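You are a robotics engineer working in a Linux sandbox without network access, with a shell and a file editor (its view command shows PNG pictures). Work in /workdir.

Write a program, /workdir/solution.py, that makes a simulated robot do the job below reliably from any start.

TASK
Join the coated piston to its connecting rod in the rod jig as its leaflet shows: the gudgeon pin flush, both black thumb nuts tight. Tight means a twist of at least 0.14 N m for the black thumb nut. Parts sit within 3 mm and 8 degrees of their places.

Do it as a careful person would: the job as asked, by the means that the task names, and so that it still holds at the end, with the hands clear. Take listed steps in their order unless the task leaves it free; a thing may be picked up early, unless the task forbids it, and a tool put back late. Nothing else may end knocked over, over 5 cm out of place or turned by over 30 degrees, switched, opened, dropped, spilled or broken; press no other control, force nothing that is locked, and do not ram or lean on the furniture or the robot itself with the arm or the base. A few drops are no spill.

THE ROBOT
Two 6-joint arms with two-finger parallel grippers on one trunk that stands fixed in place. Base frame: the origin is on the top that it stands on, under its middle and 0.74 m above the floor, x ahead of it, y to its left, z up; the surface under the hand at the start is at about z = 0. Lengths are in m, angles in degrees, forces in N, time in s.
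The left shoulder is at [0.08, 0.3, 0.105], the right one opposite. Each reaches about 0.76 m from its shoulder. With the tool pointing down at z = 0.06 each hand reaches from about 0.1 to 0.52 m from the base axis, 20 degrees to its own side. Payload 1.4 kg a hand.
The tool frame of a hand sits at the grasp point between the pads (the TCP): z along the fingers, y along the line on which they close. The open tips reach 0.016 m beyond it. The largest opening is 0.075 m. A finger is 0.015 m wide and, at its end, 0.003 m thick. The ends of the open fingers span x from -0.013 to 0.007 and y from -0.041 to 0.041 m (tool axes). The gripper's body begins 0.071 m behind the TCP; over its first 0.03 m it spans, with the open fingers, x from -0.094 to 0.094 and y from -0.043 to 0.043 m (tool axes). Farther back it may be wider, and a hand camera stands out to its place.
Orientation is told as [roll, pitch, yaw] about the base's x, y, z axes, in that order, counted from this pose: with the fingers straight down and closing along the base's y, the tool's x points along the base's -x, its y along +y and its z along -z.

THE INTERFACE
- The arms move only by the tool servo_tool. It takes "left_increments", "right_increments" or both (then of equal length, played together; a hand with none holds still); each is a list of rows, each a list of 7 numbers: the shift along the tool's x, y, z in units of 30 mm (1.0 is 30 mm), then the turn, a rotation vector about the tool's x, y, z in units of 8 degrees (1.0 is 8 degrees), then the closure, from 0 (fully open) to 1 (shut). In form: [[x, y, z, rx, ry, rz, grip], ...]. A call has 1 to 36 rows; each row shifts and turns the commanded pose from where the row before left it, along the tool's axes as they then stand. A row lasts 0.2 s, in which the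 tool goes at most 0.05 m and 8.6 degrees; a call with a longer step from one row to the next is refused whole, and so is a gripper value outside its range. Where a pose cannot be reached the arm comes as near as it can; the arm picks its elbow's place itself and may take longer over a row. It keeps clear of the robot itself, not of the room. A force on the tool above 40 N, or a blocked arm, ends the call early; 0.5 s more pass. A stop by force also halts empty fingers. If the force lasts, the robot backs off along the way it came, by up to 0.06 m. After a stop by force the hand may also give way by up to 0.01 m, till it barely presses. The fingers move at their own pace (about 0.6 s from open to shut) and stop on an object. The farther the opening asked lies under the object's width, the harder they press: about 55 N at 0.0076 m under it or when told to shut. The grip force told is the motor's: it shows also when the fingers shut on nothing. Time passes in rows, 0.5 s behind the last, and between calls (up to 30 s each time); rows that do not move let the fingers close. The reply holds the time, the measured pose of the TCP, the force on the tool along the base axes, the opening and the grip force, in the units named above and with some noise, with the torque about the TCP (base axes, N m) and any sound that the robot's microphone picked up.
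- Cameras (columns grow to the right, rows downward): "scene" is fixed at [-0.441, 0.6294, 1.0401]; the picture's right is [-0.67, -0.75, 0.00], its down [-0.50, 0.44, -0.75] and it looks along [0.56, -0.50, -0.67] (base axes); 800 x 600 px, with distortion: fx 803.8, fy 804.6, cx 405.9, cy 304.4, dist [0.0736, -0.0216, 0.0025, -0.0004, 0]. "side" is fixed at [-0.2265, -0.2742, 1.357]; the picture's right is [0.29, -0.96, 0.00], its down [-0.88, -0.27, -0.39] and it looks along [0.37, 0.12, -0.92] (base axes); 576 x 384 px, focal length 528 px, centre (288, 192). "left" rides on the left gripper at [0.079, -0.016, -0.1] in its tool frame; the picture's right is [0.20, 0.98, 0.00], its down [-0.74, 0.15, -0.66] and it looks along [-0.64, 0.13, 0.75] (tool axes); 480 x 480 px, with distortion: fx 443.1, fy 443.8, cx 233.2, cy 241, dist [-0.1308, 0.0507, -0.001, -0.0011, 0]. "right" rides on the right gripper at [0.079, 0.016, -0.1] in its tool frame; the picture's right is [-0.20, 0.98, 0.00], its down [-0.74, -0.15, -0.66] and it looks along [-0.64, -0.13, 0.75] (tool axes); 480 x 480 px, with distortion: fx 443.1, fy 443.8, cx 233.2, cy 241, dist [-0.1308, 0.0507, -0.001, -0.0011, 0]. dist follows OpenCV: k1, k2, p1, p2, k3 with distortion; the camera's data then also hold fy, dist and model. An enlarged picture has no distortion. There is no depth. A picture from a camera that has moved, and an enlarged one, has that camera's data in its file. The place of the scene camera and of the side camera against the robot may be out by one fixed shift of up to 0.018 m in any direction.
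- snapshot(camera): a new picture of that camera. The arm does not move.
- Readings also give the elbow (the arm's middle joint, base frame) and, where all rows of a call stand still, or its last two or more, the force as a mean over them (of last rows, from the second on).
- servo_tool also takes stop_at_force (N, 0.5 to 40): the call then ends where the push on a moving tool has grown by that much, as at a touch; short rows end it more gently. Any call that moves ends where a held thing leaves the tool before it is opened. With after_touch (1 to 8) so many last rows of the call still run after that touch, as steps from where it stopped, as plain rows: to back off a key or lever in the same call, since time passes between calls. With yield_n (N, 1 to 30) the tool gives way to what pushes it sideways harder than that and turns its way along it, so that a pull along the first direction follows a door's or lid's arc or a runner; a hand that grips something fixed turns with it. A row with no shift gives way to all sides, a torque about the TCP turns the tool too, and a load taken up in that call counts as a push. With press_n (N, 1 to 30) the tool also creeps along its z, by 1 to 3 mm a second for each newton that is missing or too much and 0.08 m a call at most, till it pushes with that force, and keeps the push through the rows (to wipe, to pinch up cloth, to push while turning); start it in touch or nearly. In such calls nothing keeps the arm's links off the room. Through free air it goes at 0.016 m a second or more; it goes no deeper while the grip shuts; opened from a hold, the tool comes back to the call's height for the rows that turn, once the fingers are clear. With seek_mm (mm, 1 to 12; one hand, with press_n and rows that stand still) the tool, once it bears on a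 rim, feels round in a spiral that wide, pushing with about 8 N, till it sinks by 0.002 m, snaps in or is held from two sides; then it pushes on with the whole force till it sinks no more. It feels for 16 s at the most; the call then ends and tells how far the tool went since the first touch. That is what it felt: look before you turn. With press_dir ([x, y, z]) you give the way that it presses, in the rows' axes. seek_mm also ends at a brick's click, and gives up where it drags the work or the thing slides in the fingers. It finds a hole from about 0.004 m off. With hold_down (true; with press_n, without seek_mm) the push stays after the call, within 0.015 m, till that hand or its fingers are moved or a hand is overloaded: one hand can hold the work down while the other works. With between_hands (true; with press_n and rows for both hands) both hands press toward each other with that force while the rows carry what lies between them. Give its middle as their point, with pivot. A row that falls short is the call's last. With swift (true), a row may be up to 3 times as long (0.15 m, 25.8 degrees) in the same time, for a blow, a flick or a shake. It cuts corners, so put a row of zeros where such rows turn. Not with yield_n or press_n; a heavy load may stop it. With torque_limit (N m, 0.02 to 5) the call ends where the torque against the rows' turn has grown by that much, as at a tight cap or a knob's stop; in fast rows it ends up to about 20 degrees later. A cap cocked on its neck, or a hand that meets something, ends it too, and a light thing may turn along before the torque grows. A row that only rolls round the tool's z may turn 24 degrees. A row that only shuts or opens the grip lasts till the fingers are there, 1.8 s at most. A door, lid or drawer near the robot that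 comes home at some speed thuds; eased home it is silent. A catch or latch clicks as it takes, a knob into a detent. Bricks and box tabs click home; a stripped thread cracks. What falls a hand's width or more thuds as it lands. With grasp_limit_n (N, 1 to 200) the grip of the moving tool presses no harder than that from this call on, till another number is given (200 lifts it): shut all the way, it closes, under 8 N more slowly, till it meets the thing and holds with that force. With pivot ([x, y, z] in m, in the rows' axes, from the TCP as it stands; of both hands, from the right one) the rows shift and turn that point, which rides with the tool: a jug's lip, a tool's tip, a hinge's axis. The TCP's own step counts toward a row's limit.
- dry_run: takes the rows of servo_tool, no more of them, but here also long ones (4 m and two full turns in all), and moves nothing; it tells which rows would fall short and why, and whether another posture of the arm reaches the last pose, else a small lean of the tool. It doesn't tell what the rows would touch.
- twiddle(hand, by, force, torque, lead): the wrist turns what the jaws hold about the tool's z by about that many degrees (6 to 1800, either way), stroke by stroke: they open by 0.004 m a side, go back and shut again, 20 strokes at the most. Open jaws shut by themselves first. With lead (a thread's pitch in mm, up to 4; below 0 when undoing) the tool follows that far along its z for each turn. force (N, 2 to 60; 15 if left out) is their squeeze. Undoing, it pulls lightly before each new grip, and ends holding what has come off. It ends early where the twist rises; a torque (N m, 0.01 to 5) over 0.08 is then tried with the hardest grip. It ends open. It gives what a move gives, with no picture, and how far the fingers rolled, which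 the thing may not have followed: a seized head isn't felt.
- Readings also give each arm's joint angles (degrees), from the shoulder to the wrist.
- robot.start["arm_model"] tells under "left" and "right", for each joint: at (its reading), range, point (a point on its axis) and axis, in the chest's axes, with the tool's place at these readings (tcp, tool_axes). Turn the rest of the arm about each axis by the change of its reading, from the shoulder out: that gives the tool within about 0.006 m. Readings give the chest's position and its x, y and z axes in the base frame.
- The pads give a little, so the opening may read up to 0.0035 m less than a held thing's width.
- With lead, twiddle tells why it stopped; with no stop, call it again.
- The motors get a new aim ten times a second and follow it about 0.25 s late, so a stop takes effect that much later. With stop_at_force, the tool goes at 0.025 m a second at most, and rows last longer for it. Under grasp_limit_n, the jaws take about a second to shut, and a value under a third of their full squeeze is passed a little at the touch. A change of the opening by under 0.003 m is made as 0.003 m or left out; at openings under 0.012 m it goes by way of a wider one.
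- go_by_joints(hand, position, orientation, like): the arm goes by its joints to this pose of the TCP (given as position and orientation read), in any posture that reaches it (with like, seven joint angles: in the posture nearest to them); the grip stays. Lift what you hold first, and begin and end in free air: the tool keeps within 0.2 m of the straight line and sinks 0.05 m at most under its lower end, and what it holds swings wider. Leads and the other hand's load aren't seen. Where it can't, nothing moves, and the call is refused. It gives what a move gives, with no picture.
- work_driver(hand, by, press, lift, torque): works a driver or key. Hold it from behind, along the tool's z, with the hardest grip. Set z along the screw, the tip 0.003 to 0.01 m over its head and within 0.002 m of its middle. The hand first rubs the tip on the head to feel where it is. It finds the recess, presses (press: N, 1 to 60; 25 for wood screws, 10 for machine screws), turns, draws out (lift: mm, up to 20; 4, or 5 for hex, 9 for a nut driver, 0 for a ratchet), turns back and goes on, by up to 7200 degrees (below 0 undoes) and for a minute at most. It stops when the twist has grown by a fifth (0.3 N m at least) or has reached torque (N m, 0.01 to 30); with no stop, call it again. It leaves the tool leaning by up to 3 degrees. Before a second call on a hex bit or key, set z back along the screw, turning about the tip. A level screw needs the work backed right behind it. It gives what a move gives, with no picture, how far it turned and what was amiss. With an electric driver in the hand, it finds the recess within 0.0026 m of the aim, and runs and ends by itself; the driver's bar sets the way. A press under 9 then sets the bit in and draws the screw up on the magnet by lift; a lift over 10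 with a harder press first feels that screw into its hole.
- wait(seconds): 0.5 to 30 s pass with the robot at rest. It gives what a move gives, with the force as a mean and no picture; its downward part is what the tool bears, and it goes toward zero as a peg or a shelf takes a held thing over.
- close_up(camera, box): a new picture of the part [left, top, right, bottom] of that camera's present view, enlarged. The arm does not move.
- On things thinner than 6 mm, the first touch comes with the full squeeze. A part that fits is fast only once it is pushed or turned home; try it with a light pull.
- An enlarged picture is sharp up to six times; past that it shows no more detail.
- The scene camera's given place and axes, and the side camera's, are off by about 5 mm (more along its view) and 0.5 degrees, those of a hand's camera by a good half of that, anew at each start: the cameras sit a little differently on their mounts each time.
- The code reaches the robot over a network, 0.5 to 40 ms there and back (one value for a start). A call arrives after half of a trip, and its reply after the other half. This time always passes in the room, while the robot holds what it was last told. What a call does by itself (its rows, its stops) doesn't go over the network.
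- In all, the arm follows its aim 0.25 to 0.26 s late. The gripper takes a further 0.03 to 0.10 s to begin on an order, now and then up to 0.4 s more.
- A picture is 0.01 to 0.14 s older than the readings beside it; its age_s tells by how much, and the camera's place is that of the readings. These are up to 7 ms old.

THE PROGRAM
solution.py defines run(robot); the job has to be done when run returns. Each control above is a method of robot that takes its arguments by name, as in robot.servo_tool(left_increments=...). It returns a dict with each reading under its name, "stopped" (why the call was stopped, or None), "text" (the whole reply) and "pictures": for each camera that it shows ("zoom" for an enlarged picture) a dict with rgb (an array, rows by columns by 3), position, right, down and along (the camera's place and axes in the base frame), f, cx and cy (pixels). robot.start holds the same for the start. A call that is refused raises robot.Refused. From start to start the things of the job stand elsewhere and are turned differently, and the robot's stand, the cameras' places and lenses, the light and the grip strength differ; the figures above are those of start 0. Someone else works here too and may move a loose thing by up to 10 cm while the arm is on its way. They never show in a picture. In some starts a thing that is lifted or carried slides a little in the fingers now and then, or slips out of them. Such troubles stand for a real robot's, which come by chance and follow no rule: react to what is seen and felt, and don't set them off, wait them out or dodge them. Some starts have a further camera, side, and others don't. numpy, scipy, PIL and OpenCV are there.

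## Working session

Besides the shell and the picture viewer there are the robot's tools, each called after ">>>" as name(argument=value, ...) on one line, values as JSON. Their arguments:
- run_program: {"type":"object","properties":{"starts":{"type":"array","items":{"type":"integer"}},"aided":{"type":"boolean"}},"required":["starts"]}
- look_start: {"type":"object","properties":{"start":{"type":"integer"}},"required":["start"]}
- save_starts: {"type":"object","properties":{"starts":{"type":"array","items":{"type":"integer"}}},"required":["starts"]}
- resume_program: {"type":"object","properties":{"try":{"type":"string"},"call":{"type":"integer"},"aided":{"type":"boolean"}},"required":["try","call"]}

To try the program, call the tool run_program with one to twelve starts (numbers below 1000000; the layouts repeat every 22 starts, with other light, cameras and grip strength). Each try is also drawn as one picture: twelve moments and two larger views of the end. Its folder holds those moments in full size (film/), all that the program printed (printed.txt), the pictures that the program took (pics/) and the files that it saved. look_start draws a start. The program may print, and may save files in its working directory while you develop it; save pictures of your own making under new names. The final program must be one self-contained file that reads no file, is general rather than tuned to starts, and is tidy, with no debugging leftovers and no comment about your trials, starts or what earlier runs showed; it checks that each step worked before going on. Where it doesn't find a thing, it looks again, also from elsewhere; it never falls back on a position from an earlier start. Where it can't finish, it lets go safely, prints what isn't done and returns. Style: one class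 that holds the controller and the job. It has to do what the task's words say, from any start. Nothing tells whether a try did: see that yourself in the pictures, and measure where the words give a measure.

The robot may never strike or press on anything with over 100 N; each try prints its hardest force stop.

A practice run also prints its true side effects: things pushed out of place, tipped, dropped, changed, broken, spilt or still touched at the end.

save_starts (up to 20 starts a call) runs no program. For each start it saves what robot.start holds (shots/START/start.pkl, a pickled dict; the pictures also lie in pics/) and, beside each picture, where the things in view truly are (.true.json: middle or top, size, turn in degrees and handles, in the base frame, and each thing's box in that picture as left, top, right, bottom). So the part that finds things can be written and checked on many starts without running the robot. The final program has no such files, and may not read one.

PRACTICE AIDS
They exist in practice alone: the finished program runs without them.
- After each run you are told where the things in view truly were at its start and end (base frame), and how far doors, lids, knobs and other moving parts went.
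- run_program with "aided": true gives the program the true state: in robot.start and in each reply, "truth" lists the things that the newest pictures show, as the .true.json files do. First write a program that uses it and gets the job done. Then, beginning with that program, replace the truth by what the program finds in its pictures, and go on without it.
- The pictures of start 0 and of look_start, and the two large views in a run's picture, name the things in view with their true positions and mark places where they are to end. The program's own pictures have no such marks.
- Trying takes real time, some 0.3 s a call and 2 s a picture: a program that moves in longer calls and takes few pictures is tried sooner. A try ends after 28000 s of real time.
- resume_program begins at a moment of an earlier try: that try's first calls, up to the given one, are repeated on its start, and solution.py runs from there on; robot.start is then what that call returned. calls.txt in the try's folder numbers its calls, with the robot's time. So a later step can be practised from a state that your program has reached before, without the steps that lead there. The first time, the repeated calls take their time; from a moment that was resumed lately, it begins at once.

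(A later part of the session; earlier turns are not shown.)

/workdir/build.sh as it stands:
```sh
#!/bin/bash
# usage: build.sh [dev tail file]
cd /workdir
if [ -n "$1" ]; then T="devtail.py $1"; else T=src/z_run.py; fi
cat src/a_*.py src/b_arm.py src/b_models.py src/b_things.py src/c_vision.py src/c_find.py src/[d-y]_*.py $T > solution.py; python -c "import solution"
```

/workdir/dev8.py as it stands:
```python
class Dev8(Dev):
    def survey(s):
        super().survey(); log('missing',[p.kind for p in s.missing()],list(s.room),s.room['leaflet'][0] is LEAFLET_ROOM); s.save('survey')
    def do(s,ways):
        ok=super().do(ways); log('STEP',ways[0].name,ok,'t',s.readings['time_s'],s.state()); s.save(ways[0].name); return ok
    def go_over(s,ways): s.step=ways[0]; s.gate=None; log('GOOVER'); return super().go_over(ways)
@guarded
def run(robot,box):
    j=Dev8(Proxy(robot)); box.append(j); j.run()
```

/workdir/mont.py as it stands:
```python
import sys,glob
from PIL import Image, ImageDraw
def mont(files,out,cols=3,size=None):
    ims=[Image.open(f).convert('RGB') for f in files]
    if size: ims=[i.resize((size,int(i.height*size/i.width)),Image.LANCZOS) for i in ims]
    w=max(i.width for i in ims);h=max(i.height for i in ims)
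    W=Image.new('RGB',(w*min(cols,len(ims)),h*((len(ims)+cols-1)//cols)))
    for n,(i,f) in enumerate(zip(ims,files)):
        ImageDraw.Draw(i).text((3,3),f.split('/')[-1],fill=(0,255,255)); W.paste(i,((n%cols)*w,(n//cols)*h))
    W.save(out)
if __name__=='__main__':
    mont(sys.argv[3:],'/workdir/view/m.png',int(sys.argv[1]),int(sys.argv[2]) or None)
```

View /workdir/view/m.png

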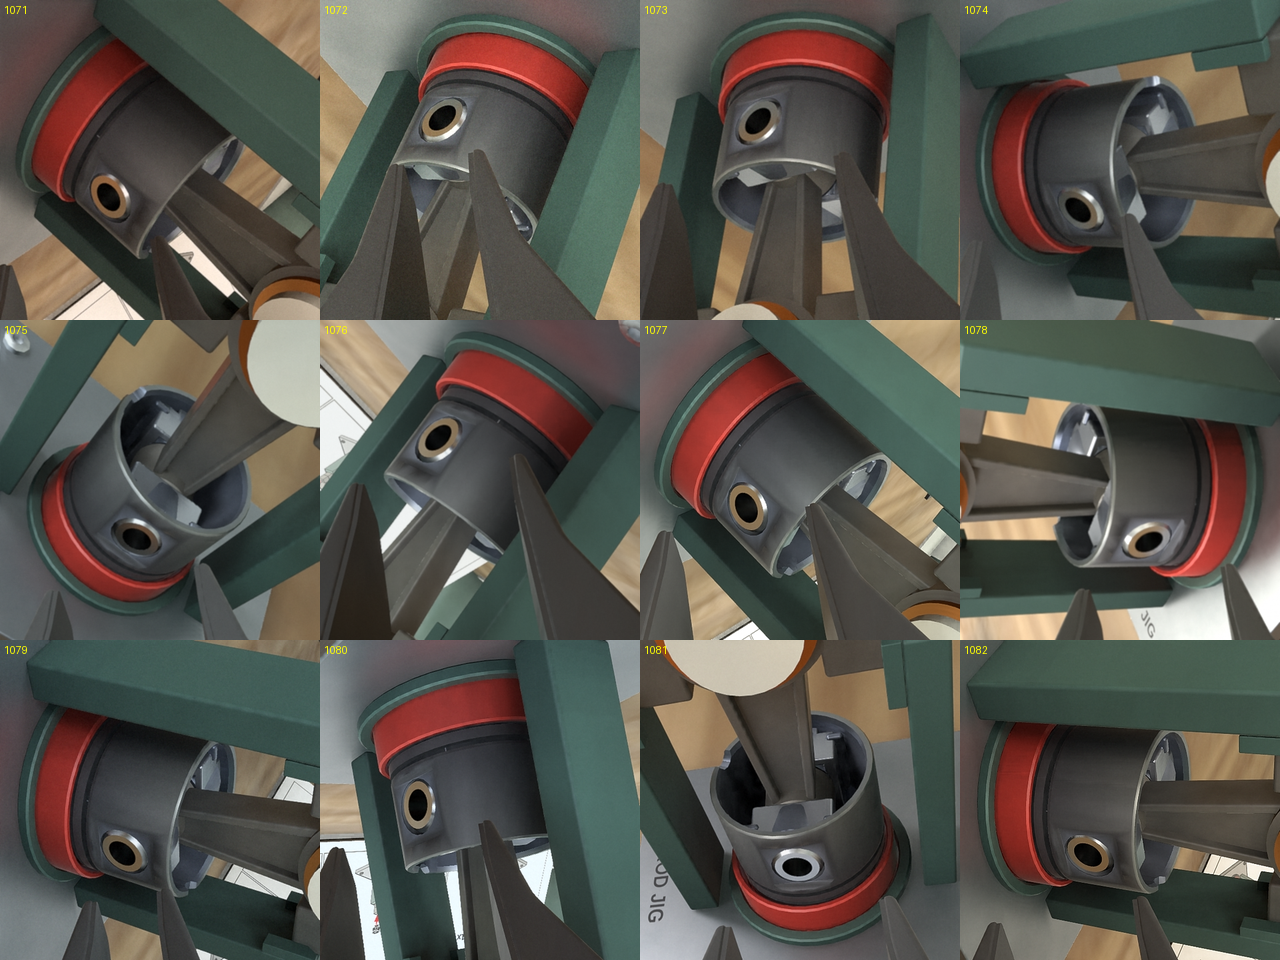

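```bash
cd /workdir; ls -S view | head -40; ls runs | head -12
```

```text
sides0.png
scenes1.png
scenes0.png
scenes2.png
ortho0.png
ortho1.png
sides1.png
m.png
scenes3.png
b.png
m2.png
a.png
m1.png
001_start0
003_start0
004_start0
005_start0
006_start0
007_start7
008_start7
009_start7
010_start19
011_start3
012_start0
012_start12
```

```bash
cd /workdir && for r in 001 003 004 005; do ls runs/${r}_start0/pics/*.png | xargs -n1 basename | tr '\n' ' '; echo; done; python mont.py 8 160 $(ls runs/001_start0/pics/*.png runs/003_start0/pics/*.png runs/004_start0/pics/*.png | head -48)
```

```text
000_left.png 000_right.png 000_scene.png 000_side.png 
000_left.png 000_right.png 000_scene.png 000_side.png 002_scene.png 003_zoom.png 004_zoom.png 005_zoom.png 006_zoom.png 007_zoom.png 008_zoom.png 009_zoom.png 010_zoom.png 011_zoom.png 012_zoom.png 
000_left.png 000_right.png 000_scene.png 000_side.png 009_right.png 012_right.png 014_right.png 016_right.png 019_right.png 021_right.png 
000_left.png 000_right.png 000_scene.png 000_side.png 004_right.png 005_zoom.png 010_right.png 011_zoom.png 016_right.png 017_zoom.png 022_right.png 023_zoom.png 028_right.png 029_zoom.png 034_right.png 035_zoom.png 040_right.png 041_zoom.png 046_right.png 047_zoom.png 052_right.png 053_zoom.png 057_right.png 058_zoom.png 063_right.png 064_zoom.png 069_right.png 070_zoom.png 074_right.png 075_zoom.png 080_right.png 081_zoom.png 086_right.png 087_zoom.png 092_right.png 093_zoom.png 098_right.png 099_zoom.png 104_right.png 105_zoom.png 109_right.png 110_zoom.png 115_right.png 116_zoom.png 121_right.png 122_zoom.png 130_left.png 131_zoom.png 135_left.png 136_zoom.png 141_left.png 142_zoom.png 147_left.png 148_zoom.png 152_left.png 153_zoom.png 158_left.png 159_zoom.png 163_left.png 164_zoom.png 169_left.png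 170_zoom.png 174_left.png 175_zoom.png 180_left.png 181_zoom.png 185_left.png 186_zoom.png 191_left.png 192_zoom.png 
```

View /workdir/view/m.png

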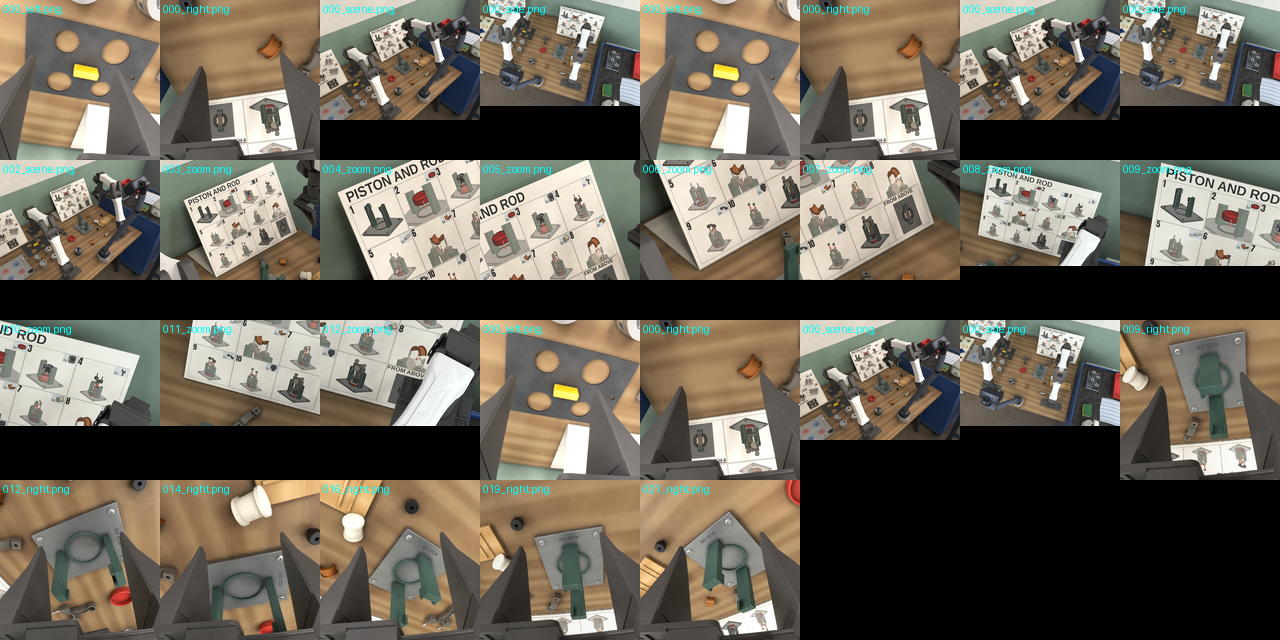

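```bash
cd /workdir && python mont.py 2 700 runs/003_start0/pics/004_zoom.png runs/003_start0/pics/005_zoom.png runs/003_start0/pics/006_zoom.png runs/003_start0/pics/007_zoom.png
```

```text
(no output)
```

View /workdir/view/m.png

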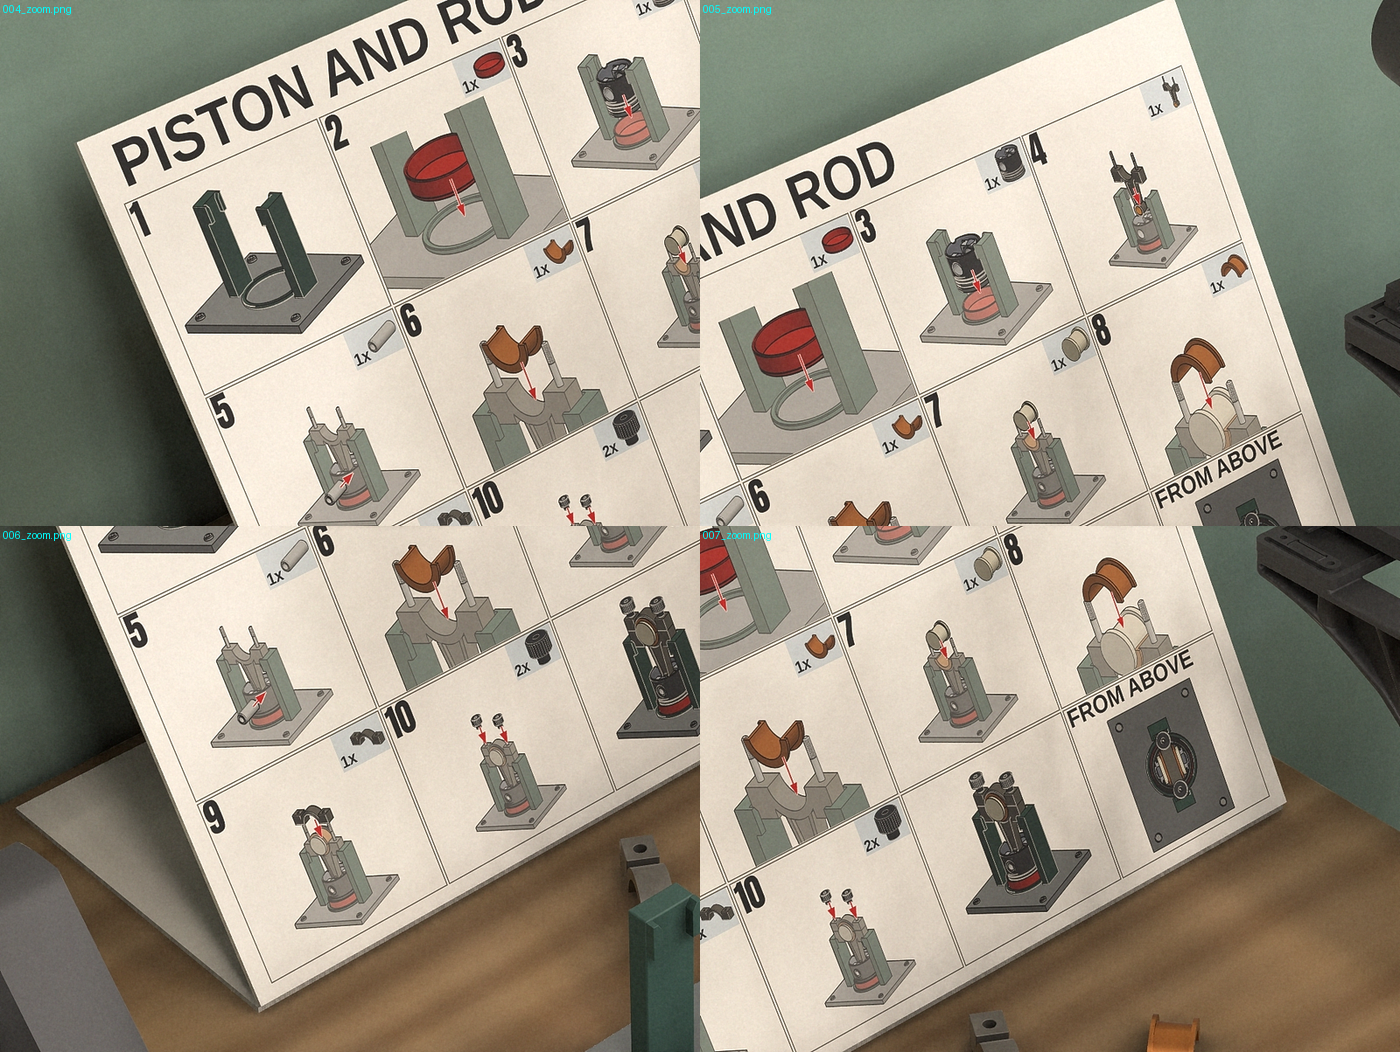

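```bash
cd /workdir && rm -rf runs/03[2-7]_start*/v && ./build.sh dev8.py && python -c "
import random
random.seed(5)
for rep in range(4):
    L=list(range(22)); random.shuffle(L)
    print([random.randrange(500,45000)*22+l for l in L])"
```

```text
[599476, 413964, 273522, 572505, 241107, 114721, 211072, 901918, 901233, 652359, 193671, 201653, 13554, 18673, 312982, 321669, 250132, 251020, 428114, 463221, 297756, 788455]
[106175, 457894, 523352, 452290, 704139, 466305, 277408, 704827, 692297, 264928, 93181, 380360, 43973, 526654, 593890, 37057, 802638, 614875, 538961, 553636, 845106, 24089]
[502271, 750473, 891692, 533847, 224664, 501140, 408470, 796984, 143768, 461488, 467746, 452443, 266897, 123736, 914735, 225653, 456947, 708513, 243876, 80987, 127711, 877022]
[164745, 254389, 637558, 548772, 226176, 95741, 617487, 436045, 214584, 664355, 905491, 255068, 763886, 664912, 714812, 469054, 701676, 406109, 430591, 688755, 593176, 222239]
```

>>> run_program(starts=[599476,413964,273522,572505,241107,114721,211072,901918,901233,652359,193671,201653])

```text
start 599476: the program ran to its end; ended at 2515 s after 1619 calls; force stops 0; side effects: none; picture: runs/047_start599476/film.png
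truly, at the start (base frame, m): 
truly, at the end (base frame, m): crown guard middle [0.345, -0.11, 0.016], turned -102.0 degrees; coated piston middle [0.345, -0.11, 0.034], turned 180.0 degrees; connecting rod middle [0.345, -0.11, 0.086], turned -179.0 degrees; gudgeon pin middle [0.345, -0.11, 0.04], turned 0.0 degrees; bearing shell middle [0.346, -0.11, 0.103], turned -179.0 degrees; shell keeper middle [0.346, -0.11, 0.112], turned 1.0 degrees; bearing shell middle [0.346, -0.11, 0.123], turned -179.0 degrees; rod cap middle [0.345, -0.11, 0.125], turned 1.0 degrees; black thumb nut middle [0.374, -0.11, 0.139], turned -38.0 degrees; black thumb nut middle [0.318, -0.11, 0.14], turned 116.0 degrees; wide bright piston middle [0.327, 0.285, 0.023], turned 10.0 degrees; narrow bright piston middle [0.245, 0.285, 0.02], turned -20.0 degrees; narrow bright piston middle [0.327, 0.38, 0.02], turned -130.0 degrees; wide bright piston middle [0.245, 0.38, 0.023], turned -65.0 degrees; ribbed parts rest middle [0.265, -0.31, 0.005], turned -90.0 degrees; steel piston pin middle [0.322, -0.58, 0.167], turned 0.0 degrees
At the far nut: the nut did not stay where it was put.
The piston is on its rod: the pin is flush and both nuts are tight.
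cpu 388

start 413964: the program ran to its end; ended at 2762 s after 1708 calls; force stops 0; side effects: none; picture: runs/047_start413964/film.png
truly, at the start (base frame, m): 
truly, at the end (base frame, m): crown guard middle [0.295, -0.16, 0.016], turned -16.0 degrees; coated piston middle [0.295, -0.16, 0.034], turned 180.0 degrees; connecting rod middle [0.296, -0.161, 0.086], turned 180.0 degrees; gudgeon pin middle [0.295, -0.16, 0.04], turned 180.0 degrees; bearing shell middle [0.296, -0.161, 0.103], turned 180.0 degrees; shell keeper middle [0.296, -0.16, 0.113], turned 0.0 degrees; bearing shell middle [0.296, -0.161, 0.123], turned 180.0 degrees; rod cap middle [0.296, -0.161, 0.125], turned 180.0 degrees; black thumb nut middle [0.324, -0.161, 0.139], turned -8.0 degrees; black thumb nut middle [0.268, -0.161, 0.14], turned 155.0 degrees; narrow bright piston middle [0.277, 0.33, 0.02], turned -130.0 degrees; wide bright piston middle [0.277, 0.235, 0.023], turned 10.0 degrees; wide bright piston middle [0.195, 0.33, 0.023], turned -65.0 degrees; narrow bright piston middle [0.195, 0.235, 0.02], turned -20.0 degrees; mask plate middle [0.407, 0.272, 0.013], turned -90.0 degrees; ribbed parts rest middle [0.215, -0.36, 0.005], turned -90.0 degrees
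At the cup: the hand was held up on its way to the cup.
At the cup: the hand was held up on its way to the cup.
At the lower shell: the shell is not where it was.
At the lower shell: the shell is not in the hand.
At the lower shell: the right hand found no way.
At the journal: the spool is not in the hand.
The piston is on its rod: the pin is flush and both nuts are tight.
cpu 452

start 273522: the program ran to its end; ended at 2237 s after 1450 calls; force stops 0; side effects: none; picture: runs/047_start273522/film.png
truly, at the start (base frame, m): 
truly, at the end (base frame, m): crown guard middle [0.345, -0.21, 0.016], turned 107.0 degrees; coated piston middle [0.345, -0.21, 0.034], turned 179.0 degrees; connecting rod middle [0.345, -0.21, 0.086], turned 180.0 degrees; gudgeon pin middle [0.345, -0.21, 0.04], turned 180.0 degrees; bearing shell middle [0.346, -0.211, 0.103], turned 0.0 degrees; shell keeper middle [0.346, -0.211, 0.112], turned 0.0 degrees; bearing shell middle [0.346, -0.21, 0.123], turned 179.0 degrees; rod cap middle [0.346, -0.21, 0.125], turned -1.0 degrees; black thumb nut middle [0.318, -0.21, 0.14], turned -126.0 degrees; black thumb nut middle [0.374, -0.211, 0.139], turned 176.0 degrees; narrow bright piston middle [0.327, 0.28, 0.02], turned -130.0 degrees; wide bright piston middle [0.245, 0.28, 0.023], turned -65.0 degrees; wide bright piston middle [0.327, 0.185, 0.023], turned 10.0 degrees; narrow bright piston middle [0.245, 0.185, 0.02], turned -20.0 degrees; ribbed parts rest middle [0.265, -0.41, 0.005], turned -90.0 degrees; marking pallet middle [0.345, 0.46, 0.045], turned -90.0 degrees
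At the piston: the piston is not where it was.
The piston is on its rod: the pin is flush and both nuts are tight.
cpu 325

start 572505: the program ran to its end; ended at 2627 s after 1720 calls; force stops 0; side effects: none; picture: runs/047_start572505/film.png
truly, at the start (base frame, m): 
truly, at the end (base frame, m): crown guard middle [0.345, -0.21, 0.016], turned -115.0 degrees; coated piston middle [0.345, -0.21, 0.034], turned 0.0 degrees; connecting rod middle [0.345, -0.21, 0.086], turned -179.0 degrees; gudgeon pin middle [0.345, -0.21, 0.04], turned 0.0 degrees; bearing shell middle [0.346, -0.21, 0.103], turned -179.0 degrees; shell keeper middle [0.346, -0.211, 0.112], turned 1.0 degrees; bearing shell middle [0.346, -0.21, 0.123], turned 1.0 degrees; rod cap middle [0.345, -0.21, 0.125], turned -180.0 degrees; black thumb nut middle [0.318, -0.21, 0.14], turned -107.0 degrees; black thumb nut middle [0.374, -0.21, 0.139], turned -144.0 degrees; wide bright piston middle [0.245, 0.28, 0.023], turned -65.0 degrees; narrow bright piston middle [0.327, 0.28, 0.02], turned -130.0 degrees; wide bright piston middle [0.327, 0.185, 0.023], turned 10.0 degrees; narrow bright piston middle [0.245, 0.185, 0.02], turned -20.0 degrees; ribbed parts rest middle [0.265, -0.41, 0.005], turned -90.0 degrees; marking pallet middle [0.345, 0.46, 0.045], turned -90.0 degrees
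At the upper shell: the shell is not in the hand.
At the upper shell: the shell is not in the hand.
At the upper shell: the shell is not in the hand.
The piston is on its rod: the pin is flush and both nuts are tight.
cpu 384

start 241107: the program ran to its end; ended at 2292 s after 1567 calls; force stops 0; side effects: none; picture: runs/047_start241107/film.png
truly, at the start (base frame, m): 
truly, at the end (base frame, m): crown guard middle [0.345, -0.11, 0.016], turned -48.0 degrees; coated piston middle [0.345, -0.11, 0.034], turned 180.0 degrees; connecting rod middle [0.345, -0.11, 0.086], turned 179.0 degrees; gudgeon pin middle [0.346, -0.11, 0.04], turned 0.0 degrees; bearing shell middle [0.344, -0.11, 0.103], turned 179.0 degrees; shell keeper middle [0.344, -0.11, 0.112], turned 179.0 degrees; bearing shell middle [0.344, -0.11, 0.123], turned 179.0 degrees; rod cap middle [0.344, -0.11, 0.125], turned -1.0 degrees; black thumb nut middle [0.316, -0.11, 0.139], turned 68.0 degrees; black thumb nut middle [0.372, -0.11, 0.14], turned 60.0 degrees; wide bright piston middle [0.327, 0.285, 0.023], turned 10.0 degrees; narrow bright piston middle [0.245, 0.285, 0.02], turned -20.0 degrees; narrow bright piston middle [0.327, 0.38, 0.02], turned -130.0 degrees; wide bright piston middle [0.245, 0.38, 0.023], turned -65.0 degrees; ribbed parts rest middle [0.265, -0.31, 0.005], turned -90.0 degrees; steel piston pin middle [0.322, -0.58, 0.167], turned 0.0 degrees
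The piston is on its rod: the pin is flush and both nuts are tight.
cpu 334

start 114721: the program ran to its end; ended at 2318 s after 1579 calls; force stops 0; side effects: none; picture: runs/047_start114721/film.png
truly, at the start (base frame, m): 
truly, at the end (base frame, m): crown guard middle [0.295, -0.06, 0.016], turned 82.0 degrees; coated piston middle [0.295, -0.06, 0.034], turned 179.0 degrees; connecting rod middle [0.295, -0.06, 0.086], turned 179.0 degrees; gudgeon pin middle [0.295, -0.06, 0.04], turned 179.0 degrees; bearing shell middle [0.295, -0.06, 0.103], turned -1.0 degrees; shell keeper middle [0.295, -0.06, 0.112], turned -1.0 degrees; bearing shell middle [0.295, -0.061, 0.123], turned 179.0 degrees; rod cap middle [0.295, -0.06, 0.125], turned -1.0 degrees; black thumb nut middle [0.323, -0.06, 0.14], turned -161.0 degrees; black thumb nut middle [0.267, -0.06, 0.14], turned 3.0 degrees; wide bright piston middle [0.277, 0.335, 0.023], turned 10.0 degrees; steel piston pin middle [0.272, -0.53, 0.167], turned 0.0 degrees; steel piston pin middle [0.346, -0.53, 0.167], turned 0.0 degrees; narrow bright piston middle [0.195, 0.335, 0.02], turned -20.0 degrees; narrow bright piston middle [0.277, 0.43, 0.02], turned -130.0 degrees; ribbed parts rest middle [0.215, -0.26, 0.005], turned -90.0 degrees
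At the piston: the piston is not where it was.
The piston is on its rod: the pin is flush and both nuts are tight.
cpu 342

start 211072: the program ran to its end; ended at 2078 s after 1361 calls; force stops 0; side effects: none; picture: runs/047_start211072/film.png
truly, at the start (base frame, m): 
truly, at the end (base frame, m): crown guard middle [0.295, -0.06, 0.016], turned -89.0 degrees; coated piston middle [0.295, -0.06, 0.034], turned -1.0 degrees; connecting rod middle [0.295, -0.06, 0.086], turned 180.0 degrees; gudgeon pin middle [0.295, -0.06, 0.04], turned 0.0 degrees; bearing shell middle [0.294, -0.06, 0.103], turned 0.0 degrees; shell keeper middle [0.294, -0.061, 0.112], turned 0.0 degrees; bearing shell middle [0.294, -0.06, 0.123], turned 179.0 degrees; rod cap middle [0.294, -0.06, 0.125], turned -1.0 degrees; black thumb nut middle [0.322, -0.06, 0.14], turned -156.0 degrees; black thumb nut middle [0.266, -0.06, 0.139], turned 174.0 degrees; wide bright piston middle [0.277, 0.335, 0.023], turned 10.0 degrees; steel piston pin middle [0.272, -0.53, 0.167], turned 0.0 degrees; steel piston pin middle [0.346, -0.53, 0.167], turned 0.0 degrees; narrow bright piston middle [0.195, 0.335, 0.02], turned -20.0 degrees; narrow bright piston middle [0.277, 0.43, 0.02], turned -130.0 degrees; ribbed parts rest middle [0.215, -0.26, 0.005], turned -90.0 degrees
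The piston is on its rod: the pin is flush and both nuts are tight.
cpu 314

start 901918: the program ran to its end; ended at 2112 s after 1459 calls; force stops 0; side effects: none; picture: runs/047_start901918/film.png
truly, at the start (base frame, m): 
truly, at the end (base frame, m): crown guard middle [0.295, -0.06, 0.016], turned 162.0 degrees; coated piston middle [0.295, -0.06, 0.034], turned 0.0 degrees; connecting rod middle [0.294, -0.06, 0.086], turned 180.0 degrees; gudgeon pin middle [0.295, -0.06, 0.04], turned 180.0 degrees; bearing shell middle [0.294, -0.06, 0.103], turned 0.0 degrees; shell keeper middle [0.294, -0.061, 0.112], turned 180.0 degrees; bearing shell middle [0.294, -0.06, 0.123], turned 180.0 degrees; rod cap middle [0.294, -0.06, 0.125], turned 179.0 degrees; black thumb nut middle [0.266, -0.06, 0.139], turned 28.0 degrees; black thumb nut middle [0.322, -0.06, 0.14], turned 78.0 degrees; wide bright piston middle [0.277, 0.335, 0.023], turned 10.0 degrees; steel piston pin middle [0.272, -0.53, 0.167], turned 0.0 degrees; steel piston pin middle [0.346, -0.53, 0.167], turned 0.0 degrees; narrow bright piston middle [0.195, 0.335, 0.02], turned -20.0 degrees; narrow bright piston middle [0.277, 0.43, 0.02], turned -130.0 degrees; ribbed parts rest middle [0.215, -0.26, 0.005], turned -90.0 degrees
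The piston is on its rod: the pin is flush and both nuts are tight.
cpu 316

start 901233: the program ran to its end; ended at 2372 s after 1578 calls; force stops 0; side effects: none; picture: runs/047_start901233/film.png
truly, at the start (base frame, m): 
truly, at the end (base frame, m): crown guard middle [0.345, -0.11, 0.016], turned 155.0 degrees; coated piston middle [0.345, -0.11, 0.034], turned 180.0 degrees; connecting rod middle [0.345, -0.111, 0.086], turned 180.0 degrees; gudgeon pin middle [0.345, -0.111, 0.04], turned 0.0 degrees; bearing shell middle [0.344, -0.111, 0.103], turned 180.0 degrees; shell keeper middle [0.344, -0.111, 0.112], turned 0.0 degrees; bearing shell middle [0.344, -0.111, 0.123], turned 180.0 degrees; rod cap middle [0.343, -0.111, 0.125], turned 0.0 degrees; black thumb nut middle [0.316, -0.111, 0.139], turned -148.0 degrees; black thumb nut middle [0.372, -0.111, 0.14], turned -107.0 degrees; wide bright piston middle [0.327, 0.285, 0.023], turned 10.0 degrees; narrow bright piston middle [0.245, 0.285, 0.02], turned -20.0 degrees; wide bright piston middle [0.245, 0.38, 0.023], turned -65.0 degrees; narrow bright piston middle [0.327, 0.38, 0.02], turned -130.0 degrees; ribbed parts rest middle [0.265, -0.31, 0.005], turned -90.0 degrees; steel piston pin middle [0.322, -0.58, 0.167], turned 0.0 degrees
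At the gudgeon pin: the pin is not in the hand.
The piston is on its rod: the pin is flush and both nuts are tight.
cpu 365

start 652359: the program ran to its end; ended at 2514 s after 1745 calls; force stops 0; side effects: none; picture: runs/047_start652359/film.png
truly, at the start (base frame, m): 
truly, at the end (base frame, m): crown guard middle [0.345, -0.21, 0.016], turned -154.0 degrees; coated piston middle [0.345, -0.21, 0.034], turned 0.0 degrees; connecting rod middle [0.344, -0.21, 0.086], turned -180.0 degrees; gudgeon pin middle [0.345, -0.211, 0.04], turned 180.0 degrees; bearing shell middle [0.344, -0.211, 0.103], turned -180.0 degrees; shell keeper middle [0.344, -0.211, 0.112], turned -180.0 degrees; bearing shell middle [0.344, -0.21, 0.123], turned -180.0 degrees; rod cap middle [0.344, -0.21, 0.125], turned -180.0 degrees; black thumb nut middle [0.372, -0.21, 0.14], turned 163.0 degrees; black thumb nut middle [0.316, -0.21, 0.139], turned -128.0 degrees; wide bright piston middle [0.245, 0.28, 0.023], turned -65.0 degrees; narrow bright piston middle [0.327, 0.28, 0.02], turned -130.0 degrees; wide bright piston middle [0.327, 0.185, 0.023], turned 10.0 degrees; narrow bright piston middle [0.245, 0.185, 0.02], turned -20.0 degrees; ribbed parts rest middle [0.265, -0.41, 0.005], turned -90.0 degrees; marking pallet middle [0.345, 0.46, 0.045], turned -90.0 degrees
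At the piston: the piston is not in the hand.
At the cap: the cap is not in the hand.
The piston is on its rod: the pin is flush and both nuts are tight.
cpu 358

start 193671: the program ran to its end; ended at 2147 s after 1398 calls; force stops 0; side effects: none; picture: runs/047_start193671/film.png
truly, at the start (base frame, m): 
truly, at the end (base frame, m): crown guard middle [0.345, -0.21, 0.016], turned 177.0 degrees; coated piston middle [0.345, -0.21, 0.034], turned 0.0 degrees; connecting rod middle [0.345, -0.21, 0.086], turned -180.0 degrees; gudgeon pin middle [0.345, -0.211, 0.04], turned 180.0 degrees; bearing shell middle [0.346, -0.21, 0.103], turned -180.0 degrees; shell keeper middle [0.346, -0.211, 0.112], turned 0.0 degrees; bearing shell middle [0.346, -0.211, 0.123], turned 0.0 degrees; rod cap middle [0.346, -0.211, 0.125], turned 0.0 degrees; black thumb nut middle [0.374, -0.21, 0.139], turned -115.0 degrees; black thumb nut middle [0.318, -0.21, 0.14], turned -125.0 degrees; narrow bright piston middle [0.327, 0.28, 0.02], turned -130.0 degrees; wide bright piston middle [0.245, 0.28, 0.023], turned -65.0 degrees; wide bright piston middle [0.327, 0.185, 0.023], turned 10.0 degrees; narrow bright piston middle [0.245, 0.185, 0.02], turned -20.0 degrees; ribbed parts rest middle [0.265, -0.41, 0.005], turned -90.0 degrees; marking pallet middle [0.345, 0.46, 0.045], turned -90.0 degrees
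The piston is on its rod: the pin is flush and both nuts are tight.
cpu 327

start 201653: the program ran to its end; ended at 2240 s after 1516 calls; force stops 0; side effects: none; picture: runs/047_start201653/film.png
truly, at the start (base frame, m): 
truly, at the end (base frame, m): crown guard middle [0.295, -0.059, 0.016], turned -29.0 degrees; coated piston middle [0.295, -0.06, 0.034], turned 180.0 degrees; connecting rod middle [0.296, -0.06, 0.086], turned 180.0 degrees; gudgeon pin middle [0.295, -0.061, 0.04], turned -1.0 degrees; bearing shell middle [0.296, -0.06, 0.103], turned 0.0 degrees; shell keeper middle [0.296, -0.06, 0.112], turned 180.0 degrees; bearing shell middle [0.296, -0.06, 0.123], turned 180.0 degrees; rod cap middle [0.295, -0.06, 0.125], turned 180.0 degrees; black thumb nut middle [0.324, -0.06, 0.139], turned -167.0 degrees; black thumb nut middle [0.268, -0.06, 0.14], turned -18.0 degrees; wide bright piston middle [0.277, 0.335, 0.023], turned 10.0 degrees; steel piston pin middle [0.272, -0.53, 0.167], turned 0.0 degrees; steel piston pin middle [0.346, -0.53, 0.167], turned 0.0 degrees; narrow bright piston middle [0.195, 0.335, 0.02], turned -20.0 degrees; narrow bright piston middle [0.277, 0.43, 0.02], turned -130.0 degrees; ribbed parts rest middle [0.215, -0.26, 0.005], turned -90.0 degrees
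At the cup: the cup is not where it was.
The piston is on its rod: the pin is flush and both nuts are tight.
cpu 348
```

```bash
cd /workdir; grep -n "TROUBLE\|PICK\|STEP" runs/047_start413964/log.txt | cut -c1-260 | head -30; echo; grep -n "TROUBLE\|PICK\|STEP" runs/047_start572505/log.txt | cut -c1-260 | sed -n 10,40p
```

```text
18:PICK cup cup right 17.0 at [  90.9  -139.17    0.29] tilts [14, 15] tcp [-2.77  0.   22.34] z [ 0.26  0.   -0.97] x [-0.97  0.   -0.26] way [0. 0. 1.] cpu 35
31:TROUBLE the hand was held up on its way to the cup
39:PICK cup cup right 15.0 at [  95.28 -138.27    0.21] tilts [14, 15] tcp [-2.77  0.   22.34] z [ 0.26  0.   -0.97] x [-0.97  0.   -0.26] way [0. 0. 1.] cpu 50
54:TROUBLE the hand was held up on its way to the cup
59:PICK cup cup right 14.0 at [  94.02 -137.83    0.08] tilts [15, 15] tcp [-2.77  0.   22.34] z [ 0.26  0.   -0.97] x [-0.97  0.   -0.26] way [0. 0. 1.] cpu 64
110:STEP cup True t 404.2 
114:PICK piston piston right 19.4 at [146.09  73.96   0.23] tilts [20, 20] tcp [-3.85  1.27 45.44] z [ 0.32 -0.11 -0.94] x [-0.89  0.29 -0.34] way [0. 0. 1.] cpu 74
186:STEP piston True t 533.4 
191:PICK rod rod left 14.1 at [338.17  22.67   8.82] tilts [4, 94] tcp [ 0.   10.44 87.58] z [ 0.   -1.    0.09] x [ 0.   -0.09 -1.  ] way [0. 0. 1.] cpu 97
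275:STEP rod True t 718.3 
281:PICK pin gudgeon pin right 15.3 at [ 429.32 -221.57    8.47] tilts [9, 30] tcp [-6.08 16.94 10.53] z [ 0.5   0.09 -0.86] x [ 0.04 -1.   -0.08] way [0. 1. 0.] cpu 147
390:STEP gudgeon pin True t 945.7 
397:PICK shell lower shell right 19.8 at [ 225.3  -183.96   29.9 ] tilts [21, 18] tcp [-19.56   0.    -3.16] z [ 0.34 -0.   -0.94] x [-0.94  0.   -0.34] way [0. 0. 1.] cpu 187
402:TROUBLE the shell is not where it was
410:PICK shell lower shell right 15.8 at [ 220.2  -193.74   21.98] tilts [38, 23] tcp [10.98  0.    2.7 ] z [ 0.42  0.   -0.91] x [-0.91  0.   -0.42] way [0. 0. 1.] cpu 196
422:TROUBLE the shell is not in the hand
440:STEP gudgeon pin True t 1126.6 
448:PICK spool RELAY right 16.3 at [ 196.18 -112.71   16.07] tilts [41, 1] tcp [0. 0. 5.] z [ 0.  0. -1.] x [-1.  0.  0.] way None cpu 235
454:TROUBLE the right hand found no way
460:PICK spool RELAY right 16.6 at [ 182.6  -119.21   16.03] tilts [4, 4] tcp [ -0.  -10.5   8.7] z [-0. -0. -1.] x [ 0.  1. -0.] way None cpu 266
477:PICK shell RELAY left 16.6 at [ 206.79 -110.1    11.75] tilts [26, 19] tcp [ 0.  14.4  2. ] z [ 0. -1. -0.] x [ 0. -0.  1.] way None cpu 285
493:PICK shell RELAY left 15.9 at [216.06 -21.28  10.46] tilts [25, 45] tcp [ 0.   14.99 -0.65] z [ 0.   -0.91 -0.42] x [ 0.    0.42 -0.91] way None cpu 290
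508:PICK shell lower shell right 17.6 at [207.69 -24.5   19.42] tilts [30, 17] tcp [10.18  0.    0.32] z [ 0.34  0.   -0.94] x [-0.94  0.   -0.34] way [0. 0. 1.] cpu 293
554:STEP lower shell True t 1455.3 
562:PICK spool journal right 21.4 at [280.53  47.21  16.17] tilts [4, 23] tcp [-4.38  0.    3.47] z [ 0.42  0.   -0.91] x [-0.91  0.   -0.42] way [0. 0. 1.] cpu 304
574:TROUBLE the spool is not in the hand
586:PICK spool journal right 20.9 at [275.5  -40.47  16.05] tilts [1, 43] tcp [-5.3   0.    1.77] z [ 0.71  0.   -0.71] x [-0.71  0.   -0.71] way [0. 0. 1.] cpu 312
644:STEP journal True t 1667.9 
653:PICK shell upper shell right 12.2 at [ 296.13 -304.38    0.1 ] tilts [10, 8] tcp [  2.12   0.   -30.01] z [-0.17  0.    0.98] x [0.98 0.   0.17] way [0. 0. 1.] cpu 328
690:STEP upper shell True t 1749.4 

384:STEP gudgeon pin True t 936.2 
391:PICK shell lower shell right 19.3 at [ 465.74 -250.11   19.52] tilts [15, 13] tcp [-20.68   0.     2.69] z [ 0.26 -0.   -0.97] x [-0.97  0.   -0.26] way [0. 0. 1.] cpu 187
443:STEP lower shell True t 1035.8 
451:PICK spool journal right 21.6 at [282.69 -43.11  16.15] tilts [3, 12] tcp [-3.71  0.    4.18] z [ 0.26  0.   -0.97] x [-0.97  0.   -0.26] way [0. 0. 1.] cpu 199
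494:STEP journal True t 1118.5 
503:PICK shell upper shell right 15.1 at [ 340.12 -333.17    0.04] tilts [20, 18] tcp [ 15.52   0.   -25.61] z [-0.34  0.    0.94] x [0.94 0.   0.34] way [0. 0. 1.] cpu 211
515:TROUBLE the shell is not in the hand
528:PICK shell RELAY right 12.1 at [ 373.26 -371.2    19.51] tilts [46, 25] tcp [ 0.   17.32  3.88] z [ 0.   -0.71 -0.71] x [ 0.    0.71 -0.71] way None cpu 230
544:PICK shell RELAY right 10.9 at [274.4    3.89  10.58] tilts [35, 35] tcp [ -0.   -19.39  -7.5 ] z [0.   0.82 0.57] x [-0.   -0.57  0.82] way None cpu 234
555:TROUBLE the shell is not in the hand
571:STEP journal True t 1351.7 
581:PICK shell RELAY right 15.0 at [280.6    3.01  19.52] tilts [41, 30] tcp [ 0.   14.99  6.16] z [ 0.   -0.64 -0.77] x [ 0.    0.77 -0.64] way None cpu 250
597:PICK shell RELAY right 10.5 at [235.61 -38.64  10.55] tilts [25, 45] tcp [ 0.   20.46 -5.66] z [ 0.   -0.91  0.42] x [0.   0.42 0.91] way None cpu 255
612:PICK shell upper shell right 14.1 at [249.9  -77.57   0.17] tilts [19, 18] tcp [ 15.52   0.   -25.61] z [-0.34  0.    0.94] x [0.94 0.   0.34] way [0. 0. 1.] cpu 256
624:TROUBLE the shell is not in the hand
640:PICK shell upper shell right 13.0 at [ 192.57 -135.65    0.08] tilts [20, 17] tcp [ 15.52   0.   -25.61] z [-0.34  0.    0.94] x [0.94 0.   0.34] way [0. 0. 1.] cpu 267
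683:STEP upper shell True t 1641.7 
693:PICK cap cap right 19.4 at [ 457.51 -316.71    0.23] tilts [20, 18] tcp [24.34  0.   21.05] z [ 0.34  0.   -0.94] x [-0.94  0.   -0.34] way [0. 0. 1.] cpu 279
762:STEP cap True t 1754.8 
773:PICK nut near nut right 18.0 at [ 486.53 -176.97    0.05] tilts [14, 12] tcp [-6.23 -1.67 22.62] z [ 0.25  0.07 -0.97] x [-0.93 -0.25 -0.26] way [0. 0. 1.] cpu 298
898:STEP near nut True t 2150.3 
910:PICK nut far nut right 18.0 at [ 139.4  -464.21    0.24] tilts [14, 15] tcp [-6.23  1.67 22.62] z [ 0.25 -0.07 -0.97] x [-0.93  0.25 -0.26] way [0. 0. 1.] cpu 334
1033:STEP far nut True t 2529.4 
1077:STEP near nut True t 2602.8 
1094:STEP gudgeon pin True t 2612.7 
```

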